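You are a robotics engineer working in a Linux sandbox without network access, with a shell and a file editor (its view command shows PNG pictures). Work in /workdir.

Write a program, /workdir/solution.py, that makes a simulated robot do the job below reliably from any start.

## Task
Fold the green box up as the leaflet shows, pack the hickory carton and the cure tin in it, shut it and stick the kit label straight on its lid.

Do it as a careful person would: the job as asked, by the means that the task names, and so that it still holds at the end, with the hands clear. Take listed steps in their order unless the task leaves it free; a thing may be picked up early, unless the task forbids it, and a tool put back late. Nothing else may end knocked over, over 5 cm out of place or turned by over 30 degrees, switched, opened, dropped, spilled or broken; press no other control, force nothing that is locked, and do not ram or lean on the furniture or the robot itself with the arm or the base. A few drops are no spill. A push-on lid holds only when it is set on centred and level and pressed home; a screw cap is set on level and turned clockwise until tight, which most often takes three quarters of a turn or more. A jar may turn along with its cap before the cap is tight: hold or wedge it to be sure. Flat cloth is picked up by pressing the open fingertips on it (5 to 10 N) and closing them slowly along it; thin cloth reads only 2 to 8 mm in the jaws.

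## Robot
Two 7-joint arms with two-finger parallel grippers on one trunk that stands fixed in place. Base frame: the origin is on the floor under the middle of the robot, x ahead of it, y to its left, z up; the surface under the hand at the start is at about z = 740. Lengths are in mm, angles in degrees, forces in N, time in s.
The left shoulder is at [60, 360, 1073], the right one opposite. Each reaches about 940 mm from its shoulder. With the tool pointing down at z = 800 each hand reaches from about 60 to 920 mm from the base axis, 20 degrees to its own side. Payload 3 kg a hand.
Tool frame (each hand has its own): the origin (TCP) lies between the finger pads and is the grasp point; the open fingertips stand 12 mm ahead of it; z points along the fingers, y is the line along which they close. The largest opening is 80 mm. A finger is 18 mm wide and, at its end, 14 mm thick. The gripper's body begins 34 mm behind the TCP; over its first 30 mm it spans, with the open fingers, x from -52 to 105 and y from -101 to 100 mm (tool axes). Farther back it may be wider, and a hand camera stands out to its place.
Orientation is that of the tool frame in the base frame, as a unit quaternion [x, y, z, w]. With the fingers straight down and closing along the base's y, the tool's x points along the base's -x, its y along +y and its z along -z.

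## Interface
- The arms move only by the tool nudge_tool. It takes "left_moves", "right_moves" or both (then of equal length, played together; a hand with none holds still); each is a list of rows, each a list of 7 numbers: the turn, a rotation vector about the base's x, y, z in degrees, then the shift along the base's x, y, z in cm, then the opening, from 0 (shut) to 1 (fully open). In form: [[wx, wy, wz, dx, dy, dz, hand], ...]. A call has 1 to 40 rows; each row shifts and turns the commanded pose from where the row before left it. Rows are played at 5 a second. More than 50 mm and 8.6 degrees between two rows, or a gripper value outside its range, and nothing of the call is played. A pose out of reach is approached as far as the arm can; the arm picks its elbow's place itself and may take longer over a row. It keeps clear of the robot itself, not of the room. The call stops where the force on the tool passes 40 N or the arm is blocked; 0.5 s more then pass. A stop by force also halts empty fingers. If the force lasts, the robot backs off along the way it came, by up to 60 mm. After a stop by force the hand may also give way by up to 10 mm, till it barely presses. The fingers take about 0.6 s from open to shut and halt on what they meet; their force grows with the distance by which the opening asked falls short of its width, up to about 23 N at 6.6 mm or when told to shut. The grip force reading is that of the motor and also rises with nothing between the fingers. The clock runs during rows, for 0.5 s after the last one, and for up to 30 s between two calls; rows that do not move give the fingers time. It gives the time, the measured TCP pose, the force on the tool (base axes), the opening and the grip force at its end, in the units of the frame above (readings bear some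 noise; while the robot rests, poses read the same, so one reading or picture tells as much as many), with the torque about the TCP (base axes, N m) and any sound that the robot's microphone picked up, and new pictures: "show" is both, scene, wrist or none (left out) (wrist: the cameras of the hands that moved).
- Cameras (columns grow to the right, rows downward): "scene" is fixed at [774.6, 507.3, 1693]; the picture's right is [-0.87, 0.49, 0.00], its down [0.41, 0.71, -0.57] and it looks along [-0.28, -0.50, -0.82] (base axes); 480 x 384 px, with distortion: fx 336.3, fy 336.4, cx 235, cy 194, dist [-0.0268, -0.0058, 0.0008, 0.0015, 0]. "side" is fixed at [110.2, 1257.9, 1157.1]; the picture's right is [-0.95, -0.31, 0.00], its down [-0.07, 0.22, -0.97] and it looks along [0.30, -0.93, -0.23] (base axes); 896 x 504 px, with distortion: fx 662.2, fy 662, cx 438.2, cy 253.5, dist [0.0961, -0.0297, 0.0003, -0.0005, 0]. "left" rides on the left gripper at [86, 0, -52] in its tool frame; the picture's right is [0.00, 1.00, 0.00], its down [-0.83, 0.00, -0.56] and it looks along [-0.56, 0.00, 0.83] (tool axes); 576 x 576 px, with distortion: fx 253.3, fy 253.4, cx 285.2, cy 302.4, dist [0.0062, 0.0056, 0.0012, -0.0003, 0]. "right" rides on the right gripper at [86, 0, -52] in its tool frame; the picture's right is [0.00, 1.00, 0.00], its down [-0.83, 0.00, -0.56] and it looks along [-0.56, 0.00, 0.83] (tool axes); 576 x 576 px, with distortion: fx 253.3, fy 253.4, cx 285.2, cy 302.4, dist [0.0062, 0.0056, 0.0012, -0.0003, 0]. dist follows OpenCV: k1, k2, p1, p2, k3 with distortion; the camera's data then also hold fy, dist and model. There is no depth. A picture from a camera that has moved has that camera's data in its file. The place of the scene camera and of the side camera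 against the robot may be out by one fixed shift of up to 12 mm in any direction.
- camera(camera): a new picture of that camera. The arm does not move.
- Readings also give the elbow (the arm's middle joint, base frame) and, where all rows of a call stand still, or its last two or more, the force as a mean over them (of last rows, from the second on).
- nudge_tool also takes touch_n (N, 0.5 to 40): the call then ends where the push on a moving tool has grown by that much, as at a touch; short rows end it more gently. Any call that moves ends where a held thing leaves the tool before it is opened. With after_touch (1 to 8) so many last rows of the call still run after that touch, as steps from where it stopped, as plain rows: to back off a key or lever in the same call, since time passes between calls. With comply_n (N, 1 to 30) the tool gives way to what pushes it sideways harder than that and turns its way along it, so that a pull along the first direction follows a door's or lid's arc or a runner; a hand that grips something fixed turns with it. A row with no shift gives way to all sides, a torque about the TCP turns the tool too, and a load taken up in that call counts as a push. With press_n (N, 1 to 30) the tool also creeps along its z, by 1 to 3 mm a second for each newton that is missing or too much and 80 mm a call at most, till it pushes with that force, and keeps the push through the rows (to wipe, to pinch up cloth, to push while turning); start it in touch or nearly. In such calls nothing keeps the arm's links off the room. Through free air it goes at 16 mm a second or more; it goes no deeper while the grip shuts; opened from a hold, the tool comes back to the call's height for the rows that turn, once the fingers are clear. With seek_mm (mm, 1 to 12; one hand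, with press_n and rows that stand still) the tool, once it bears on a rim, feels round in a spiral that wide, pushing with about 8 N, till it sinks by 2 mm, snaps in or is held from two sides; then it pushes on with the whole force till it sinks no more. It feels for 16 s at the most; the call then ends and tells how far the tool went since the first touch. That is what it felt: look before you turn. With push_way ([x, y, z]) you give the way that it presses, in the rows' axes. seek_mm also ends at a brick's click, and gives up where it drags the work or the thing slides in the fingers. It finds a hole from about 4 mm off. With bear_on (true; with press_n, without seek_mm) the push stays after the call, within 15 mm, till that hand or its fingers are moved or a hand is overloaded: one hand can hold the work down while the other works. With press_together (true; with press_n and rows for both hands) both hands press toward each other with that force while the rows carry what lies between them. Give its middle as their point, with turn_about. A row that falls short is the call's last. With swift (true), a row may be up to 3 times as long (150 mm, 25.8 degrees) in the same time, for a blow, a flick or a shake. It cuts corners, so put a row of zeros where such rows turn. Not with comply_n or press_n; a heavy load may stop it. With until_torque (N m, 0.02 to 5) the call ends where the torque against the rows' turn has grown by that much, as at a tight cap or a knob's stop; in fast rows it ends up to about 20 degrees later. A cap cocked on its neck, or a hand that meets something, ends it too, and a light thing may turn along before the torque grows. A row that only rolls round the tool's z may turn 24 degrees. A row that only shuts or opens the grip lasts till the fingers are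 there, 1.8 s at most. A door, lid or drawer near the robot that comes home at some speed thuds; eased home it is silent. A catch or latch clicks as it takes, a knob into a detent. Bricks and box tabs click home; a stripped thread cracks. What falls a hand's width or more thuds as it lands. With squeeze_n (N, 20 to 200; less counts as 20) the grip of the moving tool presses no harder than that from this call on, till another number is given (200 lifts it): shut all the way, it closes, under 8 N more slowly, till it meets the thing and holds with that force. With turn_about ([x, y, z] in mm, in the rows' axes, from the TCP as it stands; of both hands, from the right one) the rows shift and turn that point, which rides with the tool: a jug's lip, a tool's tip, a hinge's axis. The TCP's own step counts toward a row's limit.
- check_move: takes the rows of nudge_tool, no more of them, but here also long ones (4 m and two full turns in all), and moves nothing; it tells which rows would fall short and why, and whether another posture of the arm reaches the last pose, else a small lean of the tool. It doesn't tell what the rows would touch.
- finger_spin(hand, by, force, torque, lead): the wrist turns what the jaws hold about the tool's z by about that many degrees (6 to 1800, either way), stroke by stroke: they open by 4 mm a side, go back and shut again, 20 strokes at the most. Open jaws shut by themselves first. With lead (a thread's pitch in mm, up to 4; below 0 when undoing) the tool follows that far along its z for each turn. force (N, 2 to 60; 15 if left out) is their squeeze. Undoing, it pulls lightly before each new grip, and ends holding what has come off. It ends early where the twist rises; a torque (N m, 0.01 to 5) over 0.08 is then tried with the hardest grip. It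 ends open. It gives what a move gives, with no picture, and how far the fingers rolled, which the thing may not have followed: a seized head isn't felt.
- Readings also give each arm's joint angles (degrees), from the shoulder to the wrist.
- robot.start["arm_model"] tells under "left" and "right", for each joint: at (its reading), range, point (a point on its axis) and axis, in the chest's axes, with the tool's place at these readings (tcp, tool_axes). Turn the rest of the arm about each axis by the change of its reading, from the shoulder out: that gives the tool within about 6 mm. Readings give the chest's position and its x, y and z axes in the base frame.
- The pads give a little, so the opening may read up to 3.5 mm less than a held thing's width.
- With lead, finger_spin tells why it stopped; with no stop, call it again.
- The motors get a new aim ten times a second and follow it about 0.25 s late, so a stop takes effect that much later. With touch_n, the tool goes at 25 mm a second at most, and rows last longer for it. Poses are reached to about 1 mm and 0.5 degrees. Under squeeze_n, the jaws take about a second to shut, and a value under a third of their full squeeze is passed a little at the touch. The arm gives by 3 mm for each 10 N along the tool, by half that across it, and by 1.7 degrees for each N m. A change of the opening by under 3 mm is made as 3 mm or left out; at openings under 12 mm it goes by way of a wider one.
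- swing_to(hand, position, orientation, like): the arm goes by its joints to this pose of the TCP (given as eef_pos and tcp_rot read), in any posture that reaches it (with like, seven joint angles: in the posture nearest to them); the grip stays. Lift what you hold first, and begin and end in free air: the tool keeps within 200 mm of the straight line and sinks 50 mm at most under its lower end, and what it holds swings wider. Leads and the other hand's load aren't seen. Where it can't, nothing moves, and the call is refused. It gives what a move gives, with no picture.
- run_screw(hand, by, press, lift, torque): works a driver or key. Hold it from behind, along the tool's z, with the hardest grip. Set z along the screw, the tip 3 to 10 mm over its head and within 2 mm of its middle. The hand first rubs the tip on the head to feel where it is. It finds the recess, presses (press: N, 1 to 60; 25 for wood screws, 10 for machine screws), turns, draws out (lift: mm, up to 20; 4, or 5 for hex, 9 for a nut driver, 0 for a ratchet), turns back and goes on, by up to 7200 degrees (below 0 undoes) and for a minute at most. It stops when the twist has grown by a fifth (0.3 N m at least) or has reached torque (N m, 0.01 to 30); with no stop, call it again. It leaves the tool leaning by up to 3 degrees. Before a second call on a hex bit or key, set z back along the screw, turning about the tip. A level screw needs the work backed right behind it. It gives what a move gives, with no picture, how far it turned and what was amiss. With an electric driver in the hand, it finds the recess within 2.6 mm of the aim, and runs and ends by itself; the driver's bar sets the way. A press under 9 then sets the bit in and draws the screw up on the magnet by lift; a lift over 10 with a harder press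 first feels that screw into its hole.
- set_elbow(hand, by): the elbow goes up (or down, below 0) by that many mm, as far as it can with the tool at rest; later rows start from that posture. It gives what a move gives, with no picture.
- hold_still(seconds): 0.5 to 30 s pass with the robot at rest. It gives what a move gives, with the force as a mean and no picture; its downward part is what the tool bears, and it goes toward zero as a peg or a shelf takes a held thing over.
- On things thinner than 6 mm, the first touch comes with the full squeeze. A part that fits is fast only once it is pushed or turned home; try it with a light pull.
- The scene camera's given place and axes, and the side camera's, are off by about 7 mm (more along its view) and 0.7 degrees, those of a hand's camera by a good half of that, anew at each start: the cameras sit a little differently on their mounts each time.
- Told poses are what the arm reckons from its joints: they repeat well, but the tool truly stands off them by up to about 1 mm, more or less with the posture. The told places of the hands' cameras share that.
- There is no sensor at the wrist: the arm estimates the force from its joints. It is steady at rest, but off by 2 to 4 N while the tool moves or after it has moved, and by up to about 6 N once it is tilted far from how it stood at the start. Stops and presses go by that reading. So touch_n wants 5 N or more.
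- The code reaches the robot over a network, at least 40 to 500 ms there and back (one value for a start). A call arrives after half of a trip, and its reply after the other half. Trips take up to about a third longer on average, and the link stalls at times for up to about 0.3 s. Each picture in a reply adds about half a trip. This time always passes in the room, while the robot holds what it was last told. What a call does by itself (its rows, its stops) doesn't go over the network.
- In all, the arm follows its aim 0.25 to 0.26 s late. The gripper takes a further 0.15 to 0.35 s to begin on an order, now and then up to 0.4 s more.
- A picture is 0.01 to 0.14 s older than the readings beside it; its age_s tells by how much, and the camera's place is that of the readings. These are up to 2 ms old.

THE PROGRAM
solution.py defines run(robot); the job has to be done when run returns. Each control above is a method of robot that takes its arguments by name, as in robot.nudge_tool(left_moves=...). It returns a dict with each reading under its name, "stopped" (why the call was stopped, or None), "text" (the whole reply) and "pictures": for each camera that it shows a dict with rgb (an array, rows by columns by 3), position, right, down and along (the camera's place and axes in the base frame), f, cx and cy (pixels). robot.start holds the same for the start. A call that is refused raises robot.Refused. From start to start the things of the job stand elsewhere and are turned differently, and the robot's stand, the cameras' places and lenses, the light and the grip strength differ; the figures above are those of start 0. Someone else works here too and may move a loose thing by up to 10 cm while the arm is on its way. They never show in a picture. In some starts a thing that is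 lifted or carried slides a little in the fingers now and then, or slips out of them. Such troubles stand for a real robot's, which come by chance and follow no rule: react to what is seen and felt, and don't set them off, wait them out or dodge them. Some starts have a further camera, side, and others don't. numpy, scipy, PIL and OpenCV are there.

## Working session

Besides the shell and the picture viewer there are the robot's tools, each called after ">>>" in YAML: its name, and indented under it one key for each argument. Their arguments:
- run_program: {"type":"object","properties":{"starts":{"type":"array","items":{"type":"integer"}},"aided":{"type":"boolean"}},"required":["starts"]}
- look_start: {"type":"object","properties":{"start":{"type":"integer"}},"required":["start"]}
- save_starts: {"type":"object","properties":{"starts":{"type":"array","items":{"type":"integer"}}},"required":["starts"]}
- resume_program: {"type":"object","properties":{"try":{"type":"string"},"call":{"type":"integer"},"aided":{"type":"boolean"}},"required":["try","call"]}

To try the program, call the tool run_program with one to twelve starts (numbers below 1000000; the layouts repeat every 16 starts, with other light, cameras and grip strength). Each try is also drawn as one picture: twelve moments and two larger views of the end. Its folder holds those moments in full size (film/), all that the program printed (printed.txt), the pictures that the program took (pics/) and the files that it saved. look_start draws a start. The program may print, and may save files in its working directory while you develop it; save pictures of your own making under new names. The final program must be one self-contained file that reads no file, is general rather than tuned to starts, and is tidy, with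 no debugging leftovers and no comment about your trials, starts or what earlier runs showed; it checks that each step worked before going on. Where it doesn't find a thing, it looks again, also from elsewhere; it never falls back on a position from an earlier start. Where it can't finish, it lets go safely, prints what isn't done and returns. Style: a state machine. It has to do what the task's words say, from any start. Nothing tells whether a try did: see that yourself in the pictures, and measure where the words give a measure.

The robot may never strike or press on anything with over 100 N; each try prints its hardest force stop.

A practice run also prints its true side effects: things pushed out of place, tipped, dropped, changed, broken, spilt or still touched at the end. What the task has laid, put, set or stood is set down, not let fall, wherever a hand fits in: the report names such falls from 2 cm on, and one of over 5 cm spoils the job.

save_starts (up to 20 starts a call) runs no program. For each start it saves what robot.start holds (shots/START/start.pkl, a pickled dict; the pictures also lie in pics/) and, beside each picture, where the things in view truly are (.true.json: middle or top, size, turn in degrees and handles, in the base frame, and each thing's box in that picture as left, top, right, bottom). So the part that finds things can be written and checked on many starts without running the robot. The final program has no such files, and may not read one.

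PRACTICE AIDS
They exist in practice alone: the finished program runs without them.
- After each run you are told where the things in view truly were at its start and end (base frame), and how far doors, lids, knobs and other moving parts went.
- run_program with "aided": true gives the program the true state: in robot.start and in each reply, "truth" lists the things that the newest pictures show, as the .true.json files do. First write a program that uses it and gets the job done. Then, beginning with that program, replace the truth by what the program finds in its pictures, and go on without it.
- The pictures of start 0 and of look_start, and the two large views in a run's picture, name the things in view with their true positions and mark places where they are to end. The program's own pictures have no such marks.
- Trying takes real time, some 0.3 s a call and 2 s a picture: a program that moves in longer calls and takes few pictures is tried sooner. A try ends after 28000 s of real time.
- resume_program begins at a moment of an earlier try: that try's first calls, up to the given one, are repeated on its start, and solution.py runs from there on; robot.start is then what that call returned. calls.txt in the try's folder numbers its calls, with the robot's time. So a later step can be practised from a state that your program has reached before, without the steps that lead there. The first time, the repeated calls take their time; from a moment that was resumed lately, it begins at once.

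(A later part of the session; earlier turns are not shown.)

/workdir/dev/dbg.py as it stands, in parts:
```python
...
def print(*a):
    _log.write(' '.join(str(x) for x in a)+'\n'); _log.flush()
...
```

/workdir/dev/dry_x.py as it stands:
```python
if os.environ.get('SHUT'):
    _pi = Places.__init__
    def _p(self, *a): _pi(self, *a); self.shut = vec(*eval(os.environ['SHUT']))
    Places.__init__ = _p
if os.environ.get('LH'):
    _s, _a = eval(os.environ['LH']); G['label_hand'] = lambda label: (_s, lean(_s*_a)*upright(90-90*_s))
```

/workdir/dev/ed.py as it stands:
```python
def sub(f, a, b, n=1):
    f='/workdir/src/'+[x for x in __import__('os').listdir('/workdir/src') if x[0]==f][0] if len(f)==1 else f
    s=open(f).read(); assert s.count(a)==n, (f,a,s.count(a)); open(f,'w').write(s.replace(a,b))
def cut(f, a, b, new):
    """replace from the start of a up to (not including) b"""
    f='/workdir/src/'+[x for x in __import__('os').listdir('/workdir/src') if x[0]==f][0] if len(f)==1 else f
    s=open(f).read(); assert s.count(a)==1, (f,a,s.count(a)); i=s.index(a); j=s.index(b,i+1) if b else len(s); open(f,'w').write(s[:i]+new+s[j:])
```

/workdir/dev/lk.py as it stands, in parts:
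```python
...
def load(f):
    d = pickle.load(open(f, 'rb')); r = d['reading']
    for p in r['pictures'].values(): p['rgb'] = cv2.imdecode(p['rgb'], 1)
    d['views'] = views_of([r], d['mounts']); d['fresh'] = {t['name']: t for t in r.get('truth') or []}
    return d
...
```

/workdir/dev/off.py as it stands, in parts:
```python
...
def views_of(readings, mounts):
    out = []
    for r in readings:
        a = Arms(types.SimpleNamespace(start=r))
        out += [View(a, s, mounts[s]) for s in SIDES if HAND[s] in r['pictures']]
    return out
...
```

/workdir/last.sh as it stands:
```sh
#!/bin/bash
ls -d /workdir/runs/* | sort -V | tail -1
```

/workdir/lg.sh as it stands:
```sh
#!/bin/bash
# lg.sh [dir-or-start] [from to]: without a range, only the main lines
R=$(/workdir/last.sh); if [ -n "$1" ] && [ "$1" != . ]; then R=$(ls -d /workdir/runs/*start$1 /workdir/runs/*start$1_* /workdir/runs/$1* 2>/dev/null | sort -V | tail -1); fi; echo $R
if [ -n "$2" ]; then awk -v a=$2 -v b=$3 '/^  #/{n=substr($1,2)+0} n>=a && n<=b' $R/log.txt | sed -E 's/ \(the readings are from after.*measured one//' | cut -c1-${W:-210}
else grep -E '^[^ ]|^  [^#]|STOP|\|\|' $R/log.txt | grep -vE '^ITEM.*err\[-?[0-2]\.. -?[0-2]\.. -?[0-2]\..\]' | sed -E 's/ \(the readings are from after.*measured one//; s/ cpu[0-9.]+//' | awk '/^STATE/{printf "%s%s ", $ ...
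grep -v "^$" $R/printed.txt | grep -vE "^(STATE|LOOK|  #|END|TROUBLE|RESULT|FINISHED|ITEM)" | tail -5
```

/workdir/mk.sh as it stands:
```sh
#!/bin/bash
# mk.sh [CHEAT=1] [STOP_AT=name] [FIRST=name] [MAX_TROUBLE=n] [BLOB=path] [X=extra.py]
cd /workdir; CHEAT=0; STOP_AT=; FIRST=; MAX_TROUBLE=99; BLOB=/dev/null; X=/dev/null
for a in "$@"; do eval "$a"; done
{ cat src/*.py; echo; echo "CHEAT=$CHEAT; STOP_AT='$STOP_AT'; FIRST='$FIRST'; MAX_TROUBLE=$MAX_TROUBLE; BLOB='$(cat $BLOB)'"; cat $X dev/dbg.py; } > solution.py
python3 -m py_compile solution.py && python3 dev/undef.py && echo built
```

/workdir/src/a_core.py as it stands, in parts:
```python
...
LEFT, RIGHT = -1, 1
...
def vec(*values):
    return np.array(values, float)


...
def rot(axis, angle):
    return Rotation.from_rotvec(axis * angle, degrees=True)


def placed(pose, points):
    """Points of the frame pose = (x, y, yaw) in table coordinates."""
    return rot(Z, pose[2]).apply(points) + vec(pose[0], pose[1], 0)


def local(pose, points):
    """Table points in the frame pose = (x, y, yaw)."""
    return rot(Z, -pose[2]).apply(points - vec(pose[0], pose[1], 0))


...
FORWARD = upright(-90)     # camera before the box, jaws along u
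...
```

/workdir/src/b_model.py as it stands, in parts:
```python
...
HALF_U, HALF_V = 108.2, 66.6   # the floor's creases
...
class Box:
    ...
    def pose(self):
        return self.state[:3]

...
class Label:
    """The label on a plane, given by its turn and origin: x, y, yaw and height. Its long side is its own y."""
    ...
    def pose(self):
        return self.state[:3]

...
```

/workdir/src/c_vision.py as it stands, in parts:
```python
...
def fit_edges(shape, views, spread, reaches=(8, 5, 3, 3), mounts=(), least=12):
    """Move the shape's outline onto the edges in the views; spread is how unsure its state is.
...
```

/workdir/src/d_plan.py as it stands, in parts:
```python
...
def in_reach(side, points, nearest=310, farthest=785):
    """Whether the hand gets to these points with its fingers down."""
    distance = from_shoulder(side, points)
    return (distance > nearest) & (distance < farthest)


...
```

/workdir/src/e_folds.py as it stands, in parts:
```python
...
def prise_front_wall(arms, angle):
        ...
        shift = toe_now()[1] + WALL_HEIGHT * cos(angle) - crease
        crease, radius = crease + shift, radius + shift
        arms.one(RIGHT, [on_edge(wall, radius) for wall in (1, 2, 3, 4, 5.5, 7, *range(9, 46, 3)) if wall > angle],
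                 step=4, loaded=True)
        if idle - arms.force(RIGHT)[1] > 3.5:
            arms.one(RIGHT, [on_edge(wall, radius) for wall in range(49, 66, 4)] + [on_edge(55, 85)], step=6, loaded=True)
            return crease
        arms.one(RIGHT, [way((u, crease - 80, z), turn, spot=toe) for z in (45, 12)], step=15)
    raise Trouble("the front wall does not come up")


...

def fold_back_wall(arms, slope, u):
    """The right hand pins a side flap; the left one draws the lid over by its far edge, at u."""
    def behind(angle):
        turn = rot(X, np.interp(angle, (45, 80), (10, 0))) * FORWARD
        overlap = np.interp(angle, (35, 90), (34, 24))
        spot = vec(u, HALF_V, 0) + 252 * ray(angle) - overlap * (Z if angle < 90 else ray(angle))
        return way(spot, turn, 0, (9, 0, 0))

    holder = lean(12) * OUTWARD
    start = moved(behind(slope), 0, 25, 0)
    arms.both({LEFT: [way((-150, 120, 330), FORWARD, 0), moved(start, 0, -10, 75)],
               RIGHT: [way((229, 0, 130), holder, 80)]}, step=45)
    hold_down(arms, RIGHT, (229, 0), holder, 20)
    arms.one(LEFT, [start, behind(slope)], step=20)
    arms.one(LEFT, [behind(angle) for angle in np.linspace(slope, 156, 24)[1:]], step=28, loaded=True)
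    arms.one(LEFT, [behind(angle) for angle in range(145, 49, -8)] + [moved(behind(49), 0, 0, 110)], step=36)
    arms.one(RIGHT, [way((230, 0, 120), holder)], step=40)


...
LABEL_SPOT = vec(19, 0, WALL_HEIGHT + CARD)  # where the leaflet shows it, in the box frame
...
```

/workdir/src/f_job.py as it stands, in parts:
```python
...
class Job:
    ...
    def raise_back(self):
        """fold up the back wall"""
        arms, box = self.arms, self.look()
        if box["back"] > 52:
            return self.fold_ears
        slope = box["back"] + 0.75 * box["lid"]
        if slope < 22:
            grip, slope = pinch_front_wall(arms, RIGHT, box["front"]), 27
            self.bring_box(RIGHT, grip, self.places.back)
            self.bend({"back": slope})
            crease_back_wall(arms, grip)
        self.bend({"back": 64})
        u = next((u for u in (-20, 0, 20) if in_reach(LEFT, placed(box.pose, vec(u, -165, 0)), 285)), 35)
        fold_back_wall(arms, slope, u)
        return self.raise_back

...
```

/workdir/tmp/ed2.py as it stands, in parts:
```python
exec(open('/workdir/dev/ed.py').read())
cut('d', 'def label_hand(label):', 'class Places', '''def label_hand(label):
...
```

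```bash
cd /workdir && W=300 ./lg.sh 129_start194 90 130 | cut -c1-250 | grep -v swing_to | head -60
```

```text
/workdir/runs/129_start194
  #90 unpinch:1148 t=197 | r[218.8 -101.7 132.3] F[-1 0 -0] g45.0 J[-17 16 11 123 20 45 -111][50 -6 1 162 22 18 -59] ## F=88 Rfe=-24 box[-1 0] y0
  #91 fold_back_wall:1272 t=203 | l[18.4 314.9 157.2] F[1 2 -0] g0.0 | r[228.1 -0.4 129.1] F[-0 -0 0] g79.8 ## Rfe=-24 box[-1 0] y0
  #92 hold_down:1128 t=204 | r[229.9 0.8 14.5] F[-1 1 -2] g79.8 J[4 34 17 99 -19 40 31][39 24 5 143 55 8 -101] ## Rfe=-24 box[-1 0] y0
  #93 hold_down:1129 t=206 | r[229.8 0.5 5.9] F[-0 0 -1] g79.8 TOUCH J[4 34 17 99 -19 40 31][38 26 7 142 56 7 -102] ## Rfe=-24 box[-1 0] y0
  #94 hold_down:1131 t=208 | r[229.8 0.5 5.5] F[1 -4 20] g79.8 J[4 34 17 99 -19 40 31][38 26 7 142 56 7 -102] ## Rfe=-24 box[-1 0] y0
  #95 fold_back_wall:1275 t=210 | l[17.7 304.5 86.2] F[-3 13 4] g0.0 | (r F[2 -4 21]) ## Rfe=-24 box[-1 -3] y1
  #96 fold_back_wall:1276 t=216 | l[21.5 -132.5 92.1] F[-0 0 0] g0.0 | (r F[2 -4 21]) J[14 -9 37 171 20 17 32][38 26 7 142 56 7 -103] ## F=87 lid=26 tk=2 Lfe=-26 Rfe=-24 Rbe=-4 box[-1 -4] y1
  #97 fold_back_wall:1277 t=220 | l[20.2 241.2 270.4] F[-0 1 -2] g0.0 | (r F[1 -4 21]) ## F=87 B=68 lid=10 Rfe=-24 box[-1 -4] y1
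  #98 fold_back_wall:1278 t=221 | r[230.2 -0.7 111.7] F[-1 1 -1] g79.8 ## F=87 lid=10 Rfe=-24 box[-1 -4] y1
STATE raise_back #98 t=221
  #99 snap:1624 t=225 | l[-250.1 19.3 359.9] F[0 1 -2] g79.8 | r[249.6 20.2 359.8] F[-1 1 -2] g79.8 ## lid=10 Lfe=-26 Rfe=-24 box[-1 -13] y1
LOOK #99 q=0.71 [407 159 -89] cpu0.9 err[-0.4 -0.8 0.2] F=88 B=68 lid=9 Lfe=-28 Rfe=-24
STATE fold_ears #100 t=228
  #101 pinch_front_wall:1163 t=231 | r[68.6 -70.1 81.7] F[-1 1 -0] g55.8 J[-11 -28 -6 141 18 73 -112][40 20 19 140 24 8 -58] ## F=87 B=68 lid=10 Lfe=-26 Rfe=-24 box[-1 0] y-0
  #102 pinch_front_wall:1165 t=233 | r[67.5 -67.6 42.0] F[0 -0 -0] g55.8 J[-11 -28 -6 141 18 73 -112][40 27 19 138 24 3 -59] ## F=87 B=68 lid=10 Lfe=-26 Rfe=-24 box[-1 0] y-0
  #103 pinch_front_wall:1166 t=234 | r[67.4 -66.4 42.2] F[0 0 -0] g55.8 J[-11 -28 -6 141 18 73 -112][39 27 19 138 24 3 -60] ## F=87 B=68 lid=10 Lfe=-26 Rfe=-24 box[-1 0] y-0
  #104 pinch:1140 t=235 | r[67.6 -66.4 42.0] F[1 0 -1] g2.7 J[-11 -28 -6 141 18 73 -112][39 27 19 138 24 3 -59] ## F=90 B=67 lid=10 Lfe=-26 Rfe=-24 box[-1 0] y-0
  #105 carry_box:1173 t=236 | r[67.6 -66.3 46.3] F[-1 -0 -1] g2.7 J[-11 -28 -6 141 18 73 -112][40 26 19 138 24 3 -59] ## F=88 B=66 lid=10 Lfe=-26 Rfe=-24 box[-1 0] y-0 tilt2
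  #106 carry_box:1175 t=238 | r[68.8 -67.2 46.1] F[-0 0 -1] g2.7 J[-11 -28 -6 141 18 73 -112][29 27 21 136 22 6 -66] ## F=89 B=66 lid=10 Lfe=-26 Rfe=-24 box[-0 -1] y0 tilt2
  #107 carry_box:1176 t=239 | r[67.9 -66.1 42.0] F[-1 0 -0] g2.7 J[-11 -28 -6 141 18 73 -112][29 28 21 136 22 6 -66] ## F=90 B=65 lid=10 Lfe=-26 Rfe=-24 box[-1 0] y0
  #108 fold_ears:1800 t=241 | r[67.6 -65.8 41.9] F[2 -2 8] g2.7 J[-11 -28 -6 141 18 73 -112][29 28 20 136 22 6 -65] ## F=90 B=65 lid=10 Lfe=-26 Rfe=-24 box[-1 0] y0
  #109 fold_back_ear:1290 t=244 | l[-154.6 62.8 31.6] F[-0 2 -2] g69.9 | (r F[-0 -3 9]) ## F=90 Lfe=-26 Rfe=-24 box[-1 0] y0
  #110 fold_back_ear:1291 t=250 | l[-22.3 80.2 62.9] F[0 1 -1] g69.9 | (r F[1 -1 8]) J[19 24 8 133 70 10 -42][30 28 20 136 22 6 -64] ## F=90 B=48 lid=9 Lbe=161 Rfe=-24 box[-1 2] y-1
  #111 fold_back_ear:1292 t=252 | l[-112.4 10.1 134.1] F[-0 2 -1] g69.9 | (r F[-2 -2 10]) ## F=90 Lfe=-26 Lbe=82 Rfe=-24 box[-1 1] y0
  #112 fold_front_ear:1302 t=255 | l[-123.8 -115.5 42.3] F[0 0 0] g0.0 | (r F[1 -2 10]) J[11 8 17 164 71 9 -42][30 28 20 136 22 6 -64] ## F=90 B=50 Lfe=-26 Rfe=-24 box[-1 1] y0
  #113 fold_front_ear:1303 t=260 | l[-67.0 -36.5 42.7] F[-2 2 -3] g0.0 | (r F[2 -1 9]) J[18 15 10 152 47 11 -18][30 28 20 136 22 6 -64] ## F=90 B=50 Lfe=160 Lbe=82 Rfe=-24 box[0 2] y0
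  #114 fold_front_ear:1304 t=262 | l[-159.4 -24.7 121.5] F[-2 1 -2] g0.0 | (r F[1 -1 8]) ## F=90 Lfe=82 Lbe=82 Rfe=-24 box[-1 1] y0
  #115 unpinch:1148 t=266 | r[230.4 -102.0 126.4] F[-0 1 -1] g45.0 ## F=88 Lfe=82 Lbe=82 Rfe=-24 box[0 2] y0
STATE fold_ears #115 t=266
  #116 snap:1624 t=270 | l[-250.3 19.2 359.5] F[-1 2 -1] g79.5 | r[249.8 20.0 359.3] F[0 -1 -1] g79.8 ## Lfe=82 Lbe=82 Rfe=-24 box[0 2] y0
LOOK #116 q=0.87 [472 120 -90] cpu2.4 err[-0.9 -0.4 0.1] F=88 B=49 lid=11 LT=-3(0) Lfe=87(82) Lbe=87(82) Rfe=-24
  #118 pinch_front_wall:1163 t=278 | l[-68.8 -70.0 83.1] F[-0 -0 -1] g55.5 J[15 4 14 158 56 17 -115][0 -17 20 132 29 60 -84] ## F=88 B=50 lid=9 Lfe=82 Lbe=82 Rfe=-24 box[-0 1] y-0
  #119 pinch_front_wall:1165 t=280 | l[-67.7 -67.6 41.5] F[0 3 -0] g55.5 J[14 14 16 154 68 12 -127][0 -17 20 132 29 60 -84] ## F=88 B=50 lid=9 Lfe=82 Lbe=82 Rfe=-24 box[-0 1] y-0
  #120 pinch_front_wall:1166 t=281 | l[-68.3 -66.3 41.7] F[0 2 -1] g55.5 J[13 14 16 154 68 12 -128][0 -17 20 132 29 60 -84] ## F=88 B=50 lid=9 Lfe=82 Lbe=82 Rfe=-24 box[-0 1] y-0
  #121 pinch:1140 t=283 | l[-68.5 -66.3 41.7] F[-0 2 -1] g3.0 J[13 14 16 154 68 12 -128][0 -17 20 132 29 60 -84] ## F=90 B=51 lid=9 Lfe=82 Lbe=82 Rfe=-24 box[-1 1] y-0
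  #122 carry_box:1173 t=284 | l[-67.4 -66.2 46.7] F[-0 0 -1] g3.0 J[14 12 16 154 66 12 -126][0 -17 20 132 29 60 -84] ## F=88 B=51 lid=9 Lfe=82 Lbe=82 Rfe=-24 box[-1 1] y1 tilt2
  #123 carry_box:1175 t=286 | l[-67.9 -66.4 46.3] F[0 2 -1] g3.0 J[6 9 10 158 63 17 -135][0 -17 20 132 29 60 -84] ## F=88 B=51 lid=9 Lfe=81 Lbe=82 Rfe=-24 box[-1 0] y0 tilt2
  #124 carry_box:1176 t=288 | l[-67.5 -66.9 41.6] F[1 1 2] g3.0 J[6 10 11 158 65 16 -137][0 -17 20 132 29 60 -84] ## F=90 B=51 lid=9 Lfe=81 Lbe=82 Rfe=-24 box[-1 0] y0
  #125 fold_ears:1800 t=289 | l[-67.5 -66.7 41.6] F[0 0 6] g3.0 J[6 10 11 158 64 16 -137][0 -17 20 132 29 60 -84] ## F=90 B=51 lid=9 Lfe=81 Lbe=82 Rfe=-24 box[-1 0] y0
  #126 fold_back_ear:1290 t=293 | (l F[0 0 7]) | r[155.3 70.0 16.8] F[0 0 -1] g69.9 J[6 10 11 158 64 16 -137][11 44 30 114 54 12 -112] ## F=90 Lfe=81 Lbe=82 Rfe=-24 box[-1 0] y0
  #127 fold_back_ear:1291 t=300 | r[34.4 71.4 72.8] F[1 -1 0] g69.9 STOP: stopped in row 26 (left hand): the arm was blocked (arm near the other arm); the commanded pose is now the measured one J[6 11 11 158 64 16 -136][45 42 4 105 14 11 34] ## F=90 
TROUBLE fold_ears stopped in row 26 (left hand): the arm was blocked (arm near the other arm); the commanded pose is now the measured one
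fold_ears: stopped in row 26 (left hand): the arm was blocked (arm near the other arm); the commanded pose is now the measured one
  #128 let_go:1614 t=305 | (l F[2 0 8]) | r[532.7 32.9 300.7] F[1 1 -1] g80.1 ## F=90 B=50 Lfe=81 Lbe=82 Rfe=-24 Rbe=76 box[471 206] y-90
  #129 let_go:1614 t=309 | l[403.9 292.7 297.8] F[0 -0 -1] g39.0 ## F=88 lid=9 Lfe=81 Lbe=82 Rfe=-24 Rbe=76 box[471 206] y-90
STATE fold_ears #129 t=309
  #130 snap:1624 t=312 | l[-250.2 19.8 360.1] F[2 1 -0] g80.1 | r[250.0 19.8 359.3] F[-0 -0 0] g80.1 ## Lfe=81 Lbe=82 Rfe=-24 Rbe=76 box[-1 0] y0
LOOK #130 q=0.84 [471 205 -89] cpu2.5 err[-0.1 -0.7 0.6] F=88 B=50 lid=8 LO=3 LT=-3(0) Lfe=87(81) Lbe=87(82) Rfe=-24 Rbe=81(76)
```

```bash
cd /workdir && grep -B1 -H "^TROUBLE raise_back out" runs/1[2-3]*/log.txt | grep '#' | cut -c1-330; cat dev/dry.py | head -120
```

```text
runs/122_start174/log.txt-  #116 fold_back_wall:1243 t=325 | l[48.8 -38.0 196.9] F[0 2 4] g0.0 | (r F[2 -5 20]) J[35 -4 -7 144 -1 41 29][42 33 -4 126 42 17 -92] || left hand out of reach, approached as far as the arm can: row 17 (row 17: the arm would meet the other arm; short by 10.0 mm and 0.0 degrees) ## F=88 B=109 lid=14 tk=
runs/122_start174/log.txt-  #128 fold_back_wall:1243 t=360 | l[49.3 -47.0 192.5] F[1 1 2] g0.0 | (r F[3 -6 19]) J[13 -5 17 146 2 40 28][37 33 1 127 36 15 -87] || left hand out of reach, approached as far as the arm can: row 16 (row 16: the arm would meet the other arm; short by 6.0 mm and 0.0 degrees) ## F=88 B=115 lid=11 Rfe=-2
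runs/127_start178/log.txt-  #90 fold_back_wall:1256 t=199 | l[20.0 -55.8 186.1] F[1 1 -2] g0.0 | (r F[1 -3 20]) J[20 -19 18 161 9 38 30][46 26 -0 141 62 10 -107] || left hand out of reach, approached as far as the arm can: row 18 (row 18: the arm would meet the other arm; short by 11.0 mm and 0.0 degrees) ## F=71 B=116 lid=12 tk
runs/127_start179/log.txt-  #90 fold_back_wall:1256 t=203 | l[35.0 -38.0 197.3] F[0 1 1] g0.0 | (r F[3 -6 21]) J[14 -18 22 157 10 40 27][44 27 2 140 57 9 -101] || left hand out of reach, approached as far as the arm can: row 17 (row 17: the arm would meet the other arm; short by 10.0 mm and 0.0 degrees) ## F=78 B=111 lid=12 tk=2
runs/129_start195/log.txt-  #91 fold_back_wall:1276 t=218 | l[36.3 -42.2 194.8] F[1 1 0] g0.0 | (r F[0 -3 20]) J[16 -18 21 158 10 40 29][41 27 5 140 55 8 -100] || left hand out of reach, approached as far as the arm can: row 17 (row 17: the arm would meet the other arm; short by 4.0 mm and 0.0 degrees) ## F=86 B=112 lid=13 tk=2 
"""dry run from a saved survey: ideal robot with min-norm joint tracking; vision replaced by what the job expects"""
import sys, os, pickle, numpy as np, glob, zlib, base64, linecache, re
sys.path.insert(0, '/workdir/dev'); from stub import Stub; import kin
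os.chdir('/workdir/tmp'); G = {}
SRC = ''.join(open('/workdir/src/'+f).read() for f in sorted(os.listdir('/workdir/src'))); LINES = SRC.split('\n')
exec(compile(SRC, 'sol', 'exec'), G); globals().update(G)
np.set_printoptions(precision=0, suppress=True, linewidth=250, formatter={'float': lambda x: '%.0f' % x})
k = int(sys.argv[1]); f = [f for f in sorted(glob.glob('/workdir/runs/*/state00[1-9].bin')) if int(re.search(r'start(\d+)', f)[1]) % 16 == k][-1]
d = pickle.loads(zlib.decompress(base64.b64decode(open(f).read()))); r = Stub(k); job = Job(r); N = {i.name: i for i in ITEMS}
job.box = Box(d['box']); job.label = Label(d['label'][:3], d['label'][3]); job.room = Room.__new__(Room); job.room.distance = d['room'].astype(float)
job.lies = {N[n]: Lie(*l) for n, l in d['lies'].items()}; job.edge = d['edge']
def snap(self, paths, step=45):
    self.arms.both({s: p+[STILL]*2 for s, p in paths.items()}, step=45, angle=8.4); return []
Job.snap = snap; Job.label_on_lid = lambda self: self.visits[self.press_label] > 0
G['follow_box'] = lambda *a, **k: 1; G['fit_edges'] = lambda *a, **k: sys._getframe(1).f_code.co_name != 'stick_label' and sys._getframe(2).f_code.co_name != 'stick_label' or sys._getframe(1).f_code.co_name == 'face_label'; PK = []; G['lies_in_box'] = lambda item, *a: job.visits[job.pack] > 1+ITEMS.index(item)
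G['find_item'] = lambda item, views, *a, **k: job.lies[item] if len(a) < 2 else None
if os.path.exists('/workdir/dev/dry_x.py'): exec(open('/workdir/dev/dry_x.py').read())
Arms.force = lambda self, side: vec(0, 0, 0) if 'idle =' in LINES[sys._getframe(1).f_lineno-1] else vec(0, -8, 0)
def stack():
    f = sys._getframe(2); names = []
    while f: names.append(f.f_code.co_name); f = f.f_back
    return [n for n in names if n not in ('both', '_play', 'pin_floor', 'one', 'sided', 'press', 'snap', 'nudge_tool', 'play', 'drive', 'g', '<module>', 'run')]
def hook(s, l, rr, kw):
    names = stack(); s.r['text'] = 'click' if 'seat_side_wall' in names and 'press_n' in kw else ''
    if 'ease_in' in names or 'place_blank' in names: s.r['stopped'] = None
    if 'pick' in names and s.r['left_finger_gap'] < 70: s.r['left_finger_gap'] += 4.5
    for h, m in (('left', l), ('right', rr)):
        if m and 'pinch' in names: s.r[h+'_finger_gap'] = 3
        s.r[h+'_joint angles'] = list(Q[h][0])
NEAR = {}; Q = {h: kin.track(h, np.array(r.start[h+'_eef_pos']), Rotation.from_quat(r.start[h+'_tcp_rot']), np.array(r.start[h+'_joint angles'])) for h in HAND.values()}
def rowhook(old, l, rr):
    n = stack(); name = n[0]+('<'+n[1] if n[0] in ('hold_down', 'pinch', 'unpinch', 'look', 'pinch_front_wall', 'hold_by_tuck', 'carry_box', 'press_on_lid') else '')
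    P = {h: [np.array(old[h+'_eef_pos']), Rotation.from_quat(old[h+'_tcp_rot']), old[h+'_finger_gap']] for h in ('left', 'right')}
    e = NEAR.setdefault(name, dict(hands=999, arm=999, joint=99, j='', j3=0, err=0, j6=99, fast=0, feed=999, room=999))
    for i in range(len(l or rr)):
        for h, m in (('left', l), ('right', rr)):
            if not m: continue
            P[h] = [P[h][0]+10*np.array(m[i][3:6]), Rotation.from_rotvec(m[i][:3], degrees=True)*P[h][1], 80*m[i][6]]
            if any(m[i][:6]):
                q0 = Q[h][0]; Q[h] = q, err, mar, _ = kin.track(h, P[h][0], P[h][1], Q[h][0], 6); e['err'] = max(e['err'], err)
                if q[5] < e['j6']: e['j6'] = q[5]; e['j6h'] = h[0]
                e['fast'] = max(e['fast'], np.abs(q-q0).max())
                if os.environ.get('TRACE') and os.environ['TRACE'] in name and i % 3 == 0: print(name, r.n, h[0], P[h][0], q, '%.0f' % err)
                if mar.min() < e['joint']: e['joint'] = mar.min(); e['j'] = '%s j%d' % (h[0], mar.argmin()+1)
                if abs(q[2]) > abs(e['j3']): e['j3'] = q[2]; e['q'] = h[0]+str(q)
        T = [(p+R.apply([0, 0, 12]), R, g) for p, R, g in P.values()]
        for side, t in zip(SIDES, T):
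            if t[0][2] > 740+330: continue
            for part, C in kin.hand(t[2]).items():
                W = t[1].apply(C[::3])+t[0]-[0, 0, 740]; L = local(job.label.pose, W)
                dist = min(np.linalg.norm(np.maximum(np.maximum(lo-L, L-hi), 0), axis=1).min() for lo, hi in ((FEEDER.min(0), FEEDER.max(0)), (vec(-38, -57, 70), vec(38, 0, 77))))
                if dist < e['feed'] and 'peel' not in name and 'peel_label' not in n: e['feed'] = dist; e['fp'] = HAND[side][0]+' '+part
        e['arm'] = min(e['arm'], kin.bodydist(T[0], Q['right'][3]), kin.bodydist(T[1], Q['left'][3]))
        if 'hands' in sys.argv and np.linalg.norm(T[0][0]-T[1][0]) < 260 and i % 2 == 0: e['hands'] = min(e['hands'], kin.handhand(*T)[0])
def swing_to(hand, position, orientation, like):
    q = np.array(like)
    for _ in range(6): q[0] += q[2]-like[2]; q[2] = like[2]; Q[hand] = kin.track(hand, np.array(position), Rotation.from_quat(orientation), q, 30); q = Q[hand][0].copy()
    r.r = dict(r.r); r.r[hand+'_joint angles'] = list(q); r.swings += 1; return r.r
def check_move(**kw):
    (key, rows), = kw.items(); h = key[:-6]; p, R, q = np.array(r.r[h+'_eef_pos']), Rotation.from_quat(r.r[h+'_tcp_rot']), Q[h][0]
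    for w in rows:
        for _ in range(10): p = p+np.array(w[3:6]); R = Rotation.from_rotvec(np.array(w[:3])/10, degrees=True)*R; q, err, mar, _ = kin.track(h, p, R, q, 10)
        if err > 3: return {'text': ''}
    return {'text': 'every row is in reach'}
r.rowhook = rowhook; r.hook = hook; r.swing_to = swing_to; r.check_move = check_move; r.swings = 0
for n, f in list(vars(Job).items()):
    if callable(f) and (f.__doc__ or 'A')[0].islower() and not n.startswith('_'):
        def g(self, f=f, n=n):
            if 'v' in sys.argv: print(n, r.n, '%.0f' % r.r['time_s'], self.box.pose, [l.pose for l in self.lies.values()] if n == 'clear_table' else '')
            return f(self)
        g.__name__ = n; g.__doc__ = f.__doc__; setattr(Job, n, g)
G['print'] = lambda *a: 'clearly' in a[0] or print(*a); job.run(job.clear_table); print('layout', k, 'calls', r.n, 'rows', r.rows, 'swings', r.swings, 'time %.0f' % r.r['time_s'])
for n, e in NEAR.items():
    if e['feed'] < 35: print('  %-30s FEEDER %.0f %s' % (n, e['feed'], e['fp']))
    if 'f' in sys.argv: continue
    if e['hands'] < 15 or e['arm'] < 105 or e['joint'] < 5 or abs(e['j3']) > 60 or e['err'] > 3 or e['j6'] < 9: print('  %-30s hands %3.0f arm %3.0f margin %.0f %s err %.0f j6 %.0f%s fast %.0f %s' % (n, e['hands'], e['arm'], e['joint'], e['j'], e['err'], e['j6'], e.get('j6h'), e['fast'], e['q'] if abs(e['j3']) > 60 else ''))
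```

```bash
cd /workdir && python3 - <<'E'
exec(open('/workdir/dev/ed.py').read())
sub('e', '''def fold_back_wall(arms, slope, u):
    """The right hand pins a side flap; the left one draws the lid over by its far edge, at u."""
    def behind(angle):
        turn = rot(X, np.interp(angle, (45, 80), (10, 0))) * FORWARD
        overlap = np.interp(angle, (35, 90), (34, 24))
        spot = vec(u, HALF_V, 0)''', '''def fold_back_wall(arms, slope):
    """The right hand pins a side flap; the left one draws the lid over by its far edge."""
    def behind(angle):
        turn = rot(X, np.interp(angle, (45, 80, 100, 145), (10, 0, 0, -14))) * FORWARD
        overlap = np.interp(angle, (35, 90), (34, 24))
        spot = vec(-20, HALF_V, 0)''')
sub('f', """        u = next((u for u in (-20, 0, 20) if in_reach(LEFT, placed(box.pose, vec(u, -165, 0)), 285)), 35)
        fold_back_wall(arms, slope, u)
""", """        fold_back_wall(arms, slope)
""")
sub('e', 'the front wall does not come up', 'the front wall was not felt to come up')
E
./mk.sh; for k in 2 3 0 5 14 12; do python3 dev/dry.py $k | grep -E "layout|fold_back_wall|err [1-9][0-9]|err [4-9]" | cut -c1-150; done; TRACE=fold_back_wall python3 dev/dry.py 3 | grep "^fold_back_wall.* l " | sed -n 8,24p
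```

```text
built
layout 2 calls 326 rows 2610 swings 18 time 685
  pick                           hands 999 arm 268 margin 0 l j4 err 10 j6 8l fast 16 
  fold_front_wall                hands 999 arm 119 margin 0 r j7 err 13 j6 8r fast 13 
  unpinch<leave_front_wall       hands 999 arm 137 margin 0 l j4 err 32 j6 7r fast 11 
  fold_back_wall                 hands 999 arm 195 margin 5 l j4 err 1 j6 3r fast 9 
  hold_down<fold_back_wall       hands 999 arm 313 margin 23 r j4 err 0 j6 -1r fast 9 
layout 3 calls 324 rows 2554 swings 15 time 673
  fold_front_wall                hands 999 arm 119 margin 0 r j7 err 33 j6 9r fast 22 l[-58 11 75 140 -6 57 22]
  fold_back_wall                 hands 999 arm 195 margin 5 l j4 err 1 j6 4r fast 8 
  hold_down<fold_back_wall       hands 999 arm 316 margin 25 r j4 err 0 j6 -0r fast 8 
layout 0 calls 326 rows 2592 swings 15 time 681
  fold_front_wall                hands 999 arm 119 margin 0 r j7 err 19 j6 13r fast 12 l[-49 -5 63 142 8 47 7]
  fold_back_wall                 hands 999 arm 195 margin 15 r j4 err 1 j6 7r fast 8 
  hold_down<fold_back_wall       hands 999 arm 316 margin 27 r j4 err 0 j6 3r fast 7 
layout 5 calls 326 rows 2655 swings 16 time 694
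  fold_front_wall                hands 999 arm 119 margin 0 r j7 err 31 j6 15r fast 22 r[-27 1 76 138 -2 42 44]
  fold_back_wall                 FEEDER 27 r cam
  fold_back_wall                 hands 999 arm 195 margin 15 r j4 err 1 j6 7r fast 8 
  hold_down<fold_back_wall       FEEDER 27 r cam
  hold_down<fold_back_wall       hands 999 arm 316 margin 27 r j4 err 0 j6 3r fast 7 
layout 14 calls 331 rows 2742 swings 13 time 714
  place_blank                    hands 999 arm 263 margin 0 r j7 err 4 j6 7l fast 16 
layout 12 calls 333 rows 2720 swings 13 time 710
fold_back_wall 75 l [726 196 890] [-8 35 25 103 -26 38 31] 1
fold_back_wall 75 l [734 196 834] [-6 42 22 100 -29 34 33] 1
fold_back_wall 76 l [697 196 855] [-8 34 23 109 -29 31 34] 0
fold_back_wall 76 l [649 196 913] [-12 22 29 120 -22 34 32] 0
fold_back_wall 76 l [587 196 955] [-17 10 35 128 -10 41 25] 0
fold_back_wall 76 l [517 196 977] [-18 -4 38 137 3 46 17] 0
fold_back_wall 76 l [447 196 977] [-14 -17 37 149 15 46 12] 0
fold_back_wall 76 l [385 196 955] [-9 -23 37 156 21 49 10] 1
fold_back_wall 76 l [331 196 915] [-5 -24 38 163 26 49 10] 1
fold_back_wall 76 l [291 196 862] [-3 -16 41 168 30 40 10] 0
fold_back_wall 77 l [292 196 861] [-3 -16 41 168 29 40 10] 0
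fold_back_wall 77 l [345 196 928] [-6 -24 37 161 25 49 10] 0
fold_back_wall 77 l [428 196 972] [-13 -20 37 151 17 47 11] 0
fold_back_wall 77 l [526 196 975] [-21 -2 40 136 2 46 18] 0
fold_back_wall 77 l [622 196 934] [-19 17 36 123 -20 38 30] 0
fold_back_wall 77 l [650 196 1022] [-21 12 39 116 -14 47 25] 0
```

```bash
cd /workdir && grep -H "out of reach, appr" runs/12[2-9]*/log.txt runs/13*/log.txt | grep -v -E "fold_back_wall|start176" | sed -E 's/, approached as far as the arm can//; s/##.*//' | cut -c1-300 | head -30; grep -c "" src/*.py; awk 'length>120{print FILENAME": "FNR": "length}' src/*.py
```

```text
runs/122_start170/log.txt:  #205 snap:1570 t=545 | l[824.2 537.8 155.7] F[-1 -1 0] g80.0 J[-10 72 -8 26 6 87 -15][27 -12 -6 128 21 58 -79] || left hand out of reach: row 3 (row 3: the arm is stretched; short by 42.0 mm and 3.0 degrees) 
runs/122_start170/log.txt:  #206 let_go:1560 t=546 | l[823.6 537.5 164.3] F[-1 -2 0] g80.0 J[-10 71 -8 27 6 88 -15][27 -12 -6 128 21 58 -79] || left hand out of reach: row 4 (row 4: the arm is stretched; short by 9.0 mm and 0.0 degrees) 
runs/122_start170/log.txt:  #207 snap:1570 t=548 | l[-416.5 322.1 184.4] F[1 -2 0] g80.0 | r[250.9 19.5 360.1] F[-0 1 1] g79.6 J[-11 70 -8 25 6 90 -15][27 -12 -6 128 21 58 -79] || left hand out of reach: row 1 (row 1: the arm is stretched; short by 21.0 mm and 0.0 degrees) 
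runs/122_start170/log.txt:  #208 let_go:1560 t=550 | l[821.1 536.4 192.5] F[-2 -0 0] g80.0 J[-10 69 -8 26 6 91 -15][27 -12 -6 128 21 58 -79] || left hand out of reach: row 4 (row 4: the arm is stretched; short by 9.0 mm and 0.0 degrees) 
runs/122_start170/log.txt:  #209 snap:1570 t=551 | l[-415.3 319.9 203.4] F[1 -2 1] g80.0 | r[250.8 19.7 360.0] F[-0 0 1] g79.6 J[-10 68 -8 27 6 91 -15][27 -11 -6 128 21 58 -79] || left hand out of reach: row 1 (row 1: the arm is stretched; short by 22.0 mm and 0.0 degrees) 
runs/122_start170/log.txt:  #210 let_go:1560 t=553 | l[819.3 535.4 211.7] F[-0 -1 0] g80.0 J[-11 68 -8 26 6 92 -15][27 -11 -6 128 21 58 -79] || left hand out of reach: row 4 (row 4: the arm is stretched; short by 9.0 mm and 0.0 degrees) 
runs/122_start170/log.txt:  #211 snap:1570 t=554 | l[-414.8 316.6 221.2] F[1 -1 -1] g80.0 | r[249.9 20.1 360.3] F[-0 -0 -0] g79.6 J[-12 68 -5 23 3 94 -15][27 -11 -6 128 21 58 -79] || left hand out of reach: row 1 (row 1: the arm is stretched; short by 30.0 mm and 0.0 degrees) 
runs/122_start172/log.txt:  #60 prise_front_wall:1181 t=175 | (l F[0 -3 25]) | r[2.7 -106.9 54.0] F[-0 0 -1] g0.0 J[13 57 5 77 8 84 15][44 38 4 106 0 38 25] || right hand out of reach: row 5 (row 5: the arm would meet the other arm; short by 4.0 mm and 0.0 degrees) 
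runs/122_start172/log.txt:  #61 let_go:1560 t=178 | (l F[-3 -0 24]) | r[486.5 112.7 54.8] F[0 1 -1] g36.0 J[13 57 5 77 8 84 15][44 38 4 106 0 37 25] || right hand out of reach: row 4 (row 4: the arm would meet the other arm; short by 16.0 mm and 0.0 degrees) 
runs/122_start172/log.txt:  #63 let_go:1560 t=185 | r[489.0 112.3 99.7] F[1 1 -3] g72.0 J[16 12 4 108 -1 61 22][44 32 4 107 1 42 25] || right hand out of reach: row 6 (row 6: the arm would meet the other arm; short by 5.0 mm and 0.0 degrees) 
runs/122_start174/log.txt:  #68 prise_front_wall:1181 t=196 | (l F[0 -0 24]) | r[0.8 -105.1 52.5] F[-1 -10 4] g0.0 J[16 52 2 86 9 80 12][33 38 18 109 -14 36 40] || right hand out of reach: row 4 (row 4: the arm would meet the other arm; short by 4.0 mm and 0.0 degrees) 
runs/122_start174/log.txt:  #69 let_go:1560 t=199 | (l F[-0 0 24]) | r[457.2 121.5 60.2] F[0 -0 -0] g36.1 J[16 52 2 86 9 80 12][34 36 16 110 -12 36 39] || right hand out of reach: row 4 (row 4: the arm would meet the other arm; short by 9.0 mm and 0.0 degrees) 
runs/122_start174/log.txt:  #71 let_go:1560 t=207 | r[458.8 121.4 100.5] F[0 1 -1] g72.0 J[18 7 2 114 -1 60 19][33 32 17 110 -10 40 38] || right hand out of reach: row 6 (row 6: the arm would meet the other arm; short by 9.0 mm and 0.0 degrees) 
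runs/122_start174/log.txt:  #315 hold_by_tuck:1364 t=876 | (l F[-0 -0 8]) | r[44.8 56.1 236.2] F[-0 0 0] g63.7 J[10 12 7 157 45 12 -118][41 37 10 78 -11 63 -35] || right hand out of reach: row 11 (row 11: the arm would meet the other arm; short by 8.0 mm and 0.0 degrees) 
runs/127_start177/log.txt:  #196 let_go:1585 t=505 | (l F[3 3 6]) | r[477.3 117.5 243.1] F[-1 -6 -2] g78.3 J[5 -6 9 144 -3 32 -72][31 19 19 106 -6 54 50] || right hand out of reach: row 14 (row 14: the arm would meet the other arm; short by 18.0 mm and 0.0 degrees) 
runs/127_start177/log.txt:  #198 let_go:1585 t=510 | r[478.1 118.1 244.8] F[1 0 2] g78.3 J[24 -10 -9 133 -3 56 -71][31 19 19 106 -6 55 51] || right hand out of reach: row 4 (row 4: the arm would meet the other arm; short by 16.0 mm and 0.0 degrees) 
runs/127_start177/log.txt:  #211 let_go:1585 t=548 | r[473.6 120.3 244.5] F[-0 -6 1] g78.5 J[7 -7 7 145 -2 31 -72][37 18 13 107 -4 54 49] || right hand out of reach: row 14 (row 14: the arm would meet the other arm; short by 18.0 mm and 1.0 degrees) 
runs/127_start177/log.txt:  #213 let_go:1585 t=553 | r[473.8 120.9 248.1] F[2 -1 3] g78.5 J[23 -11 -9 134 -3 57 -72][37 18 13 106 -4 55 49] || right hand out of reach: row 4 (row 4: the arm would meet the other arm; short by 14.0 mm and 0.0 degrees) 
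runs/127_start177/log.txt:  #226 let_go:1585 t=592 | r[470.7 121.2 244.6] F[1 -7 -2] g78.8 J[7 -8 7 146 -2 31 -71][35 18 16 107 -4 54 49] || right hand out of reach: row 14 (row 14: the arm would meet the other arm; short by 18.0 mm and 1.0 degrees) 
runs/127_start177/log.txt:  #228 let_go:1585 t=597 | r[471.3 120.6 296.1] F[3 -1 3] g78.8 J[23 -12 -8 135 -3 56 -71][35 15 16 103 -3 61 48] || right hand out of reach: row 8 (row 8: the arm would meet the other arm; short by 3.0 mm and 2.0 degrees) 
runs/127_start177/log.txt:  #241 let_go:1585 t=634 | (l F[5 3 6]) | r[466.5 122.9 244.3] F[-0 -5 1] g77.9 J[6 -9 8 147 -3 32 -70][36 18 14 107 -4 54 48] || right hand out of reach: row 14 (row 14: the arm would meet the other arm; short by 18.0 mm and 1.0 degrees) 
runs/127_start177/log.txt:  #243 let_go:1585 t=639 | r[466.6 122.4 297.2] F[0 -1 2] g77.9 J[22 -13 -8 136 -3 56 -70][36 15 15 103 -3 61 48] || right hand out of reach: row 8 (row 8: the arm would meet the other arm; short by 3.0 mm and 1.0 degrees) 
runs/127_start177/log.txt:  #256 let_go:1585 t=676 | r[462.6 125.4 244.8] F[-0 -6 -1] g78.1 J[2 -10 12 148 -2 32 -71][34 18 18 107 -6 54 49] || right hand out of reach: row 14 (row 14: the arm would meet the other arm; short by 17.0 mm and 1.0 degrees) 
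runs/127_start177/log.txt:  #258 let_go:1585 t=683 | r[462.4 125.2 297.2] F[2 -0 2] g78.1 J[19 -14 -5 137 -2 56 -71][33 15 18 103 -4 61 48] || right hand out of reach: row 8 (row 8: the arm would meet the other arm; short by 4.0 mm and 2.0 degrees) 
runs/127_start177/log.txt:  #271 let_go:1585 t=720 | (l F[5 3 4]) | r[457.9 128.0 244.7] F[-2 -4 -2] g78.3 J[-5 -11 19 149 2 32 -73][29 18 24 108 -8 54 50] || right hand out of reach: row 14 (row 14: the arm would meet the other arm; short by 18.0 mm and 1.0 degrees) 
runs/127_start177/log.txt:  #273 let_go:1585 t=726 | r[457.8 127.6 295.3] F[2 -2 1] g78.3 J[13 -15 1 138 -1 56 -72][28 15 24 104 -6 61 50] || right hand out of reach: row 8 (row 8: the arm would meet the other arm; short by 4.0 mm and 2.0 degrees) 
runs/127_start178/log.txt:  #181 let_go:1585 t=442 | r[449.3 111.2 245.3] F[-1 -1 -4] g77.9 J[-10 -12 27 149 4 31 -77][40 14 10 112 -1 51 51] || right hand out of reach: row 14 (row 14: the arm would meet the other arm; short by 16.0 mm and 1.0 degrees) 
runs/127_start178/log.txt:  #183 let_go:1585 t=449 | r[448.7 109.3 295.6] F[1 -0 -2] g77.9 J[12 -14 3 138 1 56 -75][40 10 10 109 -0 58 50] || right hand out of reach: row 8 (row 8: the arm would meet the other arm; short by 5.0 mm and 3.0 degrees) 
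runs/127_start178/log.txt:  #197 let_go:1585 t=485 | r[443.1 111.6 252.4] F[-0 2 -0] g77.9 J[-4 -12 20 150 2 30 -75][55 12 -5 115 6 49 46] || right hand out of reach: row 14 (row 14: the arm would meet the other arm; short by 10.0 mm and 1.0 degrees) 
runs/127_start178/log.txt:  #199 let_go:1585 t=491 | r[442.4 106.8 301.6] F[-2 1 2] g77.9 J[6 -15 9 138 3 57 -77][55 8 -5 111 4 57 48] || right hand out of reach: row 8 (row 8: the arm would meet the other arm; short by 2.0 mm and 4.0 degrees) 
src/a_core.py:270
src/b_model.py:215
src/c_vision.py:460
src/d_plan.py:179
src/e_folds.py:451
src/f_job.py:494
src/c_vision.py: 382: 123
src/c_vision.py: 442: 121
src/d_plan.py: 176: 122
src/e_folds.py: 105: 122
src/e_folds.py: 288: 121
src/f_job.py: 84: 126
src/f_job.py: 190: 122
src/f_job.py: 464: 134
```

```bash
cd /workdir && cat > tmp/moved.py <<'E'
import pickle, glob, numpy as np, re
for run in sorted(glob.glob('runs/12[0-7]_*')+glob.glob('runs/129_*')+glob.glob('runs/13*')):
    try: log = open(run+'/log.txt').read()
    except: continue
    st = [(int(n), s) for s, n in re.findall(r'STATE (\w+) #(\d+)', log)]; out = []
    for f in sorted(glob.glob(run+'/look*.pkl')):
        d = pickle.load(open(f, 'rb')); n = int(f[-7:-4]); e = np.linalg.norm(d['prior'][:2]-d['result'][:2])
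        if e > 20: out.append('%s#%d:%.0f' % ([s for m, s in st if m < n][-1:], n, e))
    errs = [(m[0], m[1]) for m in re.findall(r'ITEM (\w+).*err\[(.*?)\]', log) if np.abs(np.array(m[1].split(), float)[:2]).max() > 10]
    lab = re.findall(r'FIT face_label (\S+)', log)
    if out or errs or any(float(q) < 0.8 for q in lab): print(run, ' '.join(out)[:200], errs, lab[:3])
E
python3 tmp/moved.py; grep -h -A3 "^STATE press_label" runs/129_*/log.txt runs/130*/log.txt | grep -c LOOK
```

```text
runs/122_start175 ['place_blank']#44:183 ['place_blank']#61:42 ['raise_back']#133:40 [] []
runs/127_start178 ['raise_front']#67:43 [] []
runs/127_start179 ['raise_front']#67:30 [] []
runs/127_start181 ['raise_back']#95:37 [] ['1.00']
runs/127_start188 ['place_blank']#33:20 [] ['1.00']
runs/130_start204 ['place_blank']#33:26 [] ['1.00']
runs/130_start207 ['place_blank']#46:39 [] ['1.00']
16
```

```bash
cd /workdir && cat > tmp/lab.py <<'E'
exec(open('/workdir/dev/off.py').read())
ims = []
for run in sorted(glob.glob('/workdir/runs/12[27]_*')+glob.glob('/workdir/runs/129_*')+glob.glob('/workdir/runs/130_*')):
    log = open(run+'/log.txt').read()
    if 'STATE finish' not in log: continue
    out = run[-12:]
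    for f in sorted(glob.glob(run+'/look*.pkl'))[-3:]:
        d = pickle.load(open(f, 'rb')); r = d['reading']
        for p in r['pictures'].values(): p['rgb'] = cv2.imdecode(p['rgb'], 1)
        views = views_of([r], d['mounts']); pose = d['result'][:3]
        label = Label(vec(*placed(pose, LABEL_SPOT)[:2], pose[2]), LABEL_SPOT[2]); q = fit_edges(label, views, vec(6, 6, 4, 0))
        out += ' | %.2f %s %.1f' % (q, local(pose, label.pose*(1, 1, 0))[:2], label.pose[2]-pose[2])
    print(out)
E
python3 tmp/lab.py
```

```text
122_start171 | 0.00 [19.  0.] 0.0 | 0.89 [22.9  2.4] 2.1 | 0.88 [22.9  2.4] 2.1
122_start173 | 0.00 [19. -0.] -0.0 | 0.94 [20.2  3. ] 0.9 | 0.87 [19.7  2.9] 1.4
122_start174 | 0.00 [19. -0.] 0.0 | 0.96 [18.5  0.9] -0.4 | 0.96 [19.  1.] -0.3
122_start175 | 0.07 [19.  -4.9] -0.1 | 0.89 [20.2  2.9] 1.5 | 0.88 [20.5  3. ] 1.8
127_start181 | 0.10 [21.2 -5.1] 1.7 | 0.91 [22.  -1.5] 1.3 | 0.90 [22.4 -1.6] 1.4
127_start182 | 0.00 [19. -0.] 0.0 | 0.99 [18.4  1.4] 0.5 | 0.95 [18.7  1.4] 0.8
127_start183 | 0.00 [19.1 -0. ] 0.0 | 0.93 [19.3  1.1] -0.6 | 0.90 [18.8  1.1] -0.8
127_start184 | 0.00 [19. -0.] 0.0 | 0.98 [19.2  0.6] -0.8 | 0.89 [19.5  0.6] -0.9
127_start185 | 0.00 [19.  -0.1] 0.0 | 0.99 [19.7  0.4] -0.3 | 0.95 [20.1  0.8] 0.0
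127_start188 | 0.06 [19.  -3.5] -0.0 | 0.94 [18.   0.2] -0.5 | 0.98 [19.6  0.1] 0.1
129_start192 | 0.09 [20.5 -5.1] 1.4 | 0.97 [21.9  0.7] 1.1 | 0.89 [22.7  0.6] 1.6
129_start193 | 0.01 [19.1 -0. ] 0.1 | 0.98 [19.2  1.5] 0.4 | 0.97 [19.   1.5] 0.5
129_start194 | 0.08 [19.2 -4.1] 1.2 | 0.91 [21.6 -0.5] 1.9 | 0.94 [21.5 -0.7] 2.0
129_start195 | 0.00 [19.  0.] 0.0 | 0.99 [19.6 -2.5] 0.2 | 0.95 [19.7 -2.4] 0.5
129_start196 | 0.00 [19. -0.] 0.0 | 0.94 [19.7 -0.7] 0.1 | 0.95 [20.1 -0.7] 0.7
129_start206 | 0.01 [19.1 -0. ] 0.0 | 0.97 [19.2  0.4] 0.8 | 0.99 [18.7  0.4] 0.8
130_start197 | 0.11 [19.2 -4.6] 0.2 | 0.94 [19.7  0.1] 1.0 | 0.90 [20.2  0.1] 1.3
130_start198 | 0.00 [19. -0.] 0.0 | 0.95 [19.7 -1.1] 0.9 | 0.97 [19.9 -1.1] 1.2
130_start199 | 0.00 [18.9  0. ] 0.0 | 0.96 [19.6  0.9] 0.0 | 0.92 [20.5  0.8] 0.7
130_start200 | 0.04 [19. -5.] 0.2 | 0.83 [19.4  1. ] 0.9 | 0.79 [19.1  0.9] 0.9
130_start201 | 0.00 [19. -0.] 0.0 | 0.97 [21.3  1.2] 0.9 | 0.95 [21.2  1.3] 0.7
130_start202 | 0.06 [19.  -4.9] -0.1 | 0.84 [18.4  1.6] -1.2 | 0.86 [21.1  1.5] 0.4
130_start203 | 0.03 [19.2 -0. ] 0.0 | 0.91 [23.8  2.1] 1.3 | 0.91 [23.7  2. ] 1.4
130_start204 | 0.01 [19.2 -0. ] 0.1 | 0.96 [18.2  0.5] -1.2 | 0.93 [20.2  0.3] 0.6
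130_start205 | 0.00 [19.1 -0. ] -0.0 | 0.96 [20.5  0.9] 0.7 | 0.95 [20.   0.8] 0.2
130_start207 | 0.00 [19. -0.] 0.0 | 0.94 [19.  -0.1] -0.5 | 0.92 [18.6 -0.1] -0.8
```

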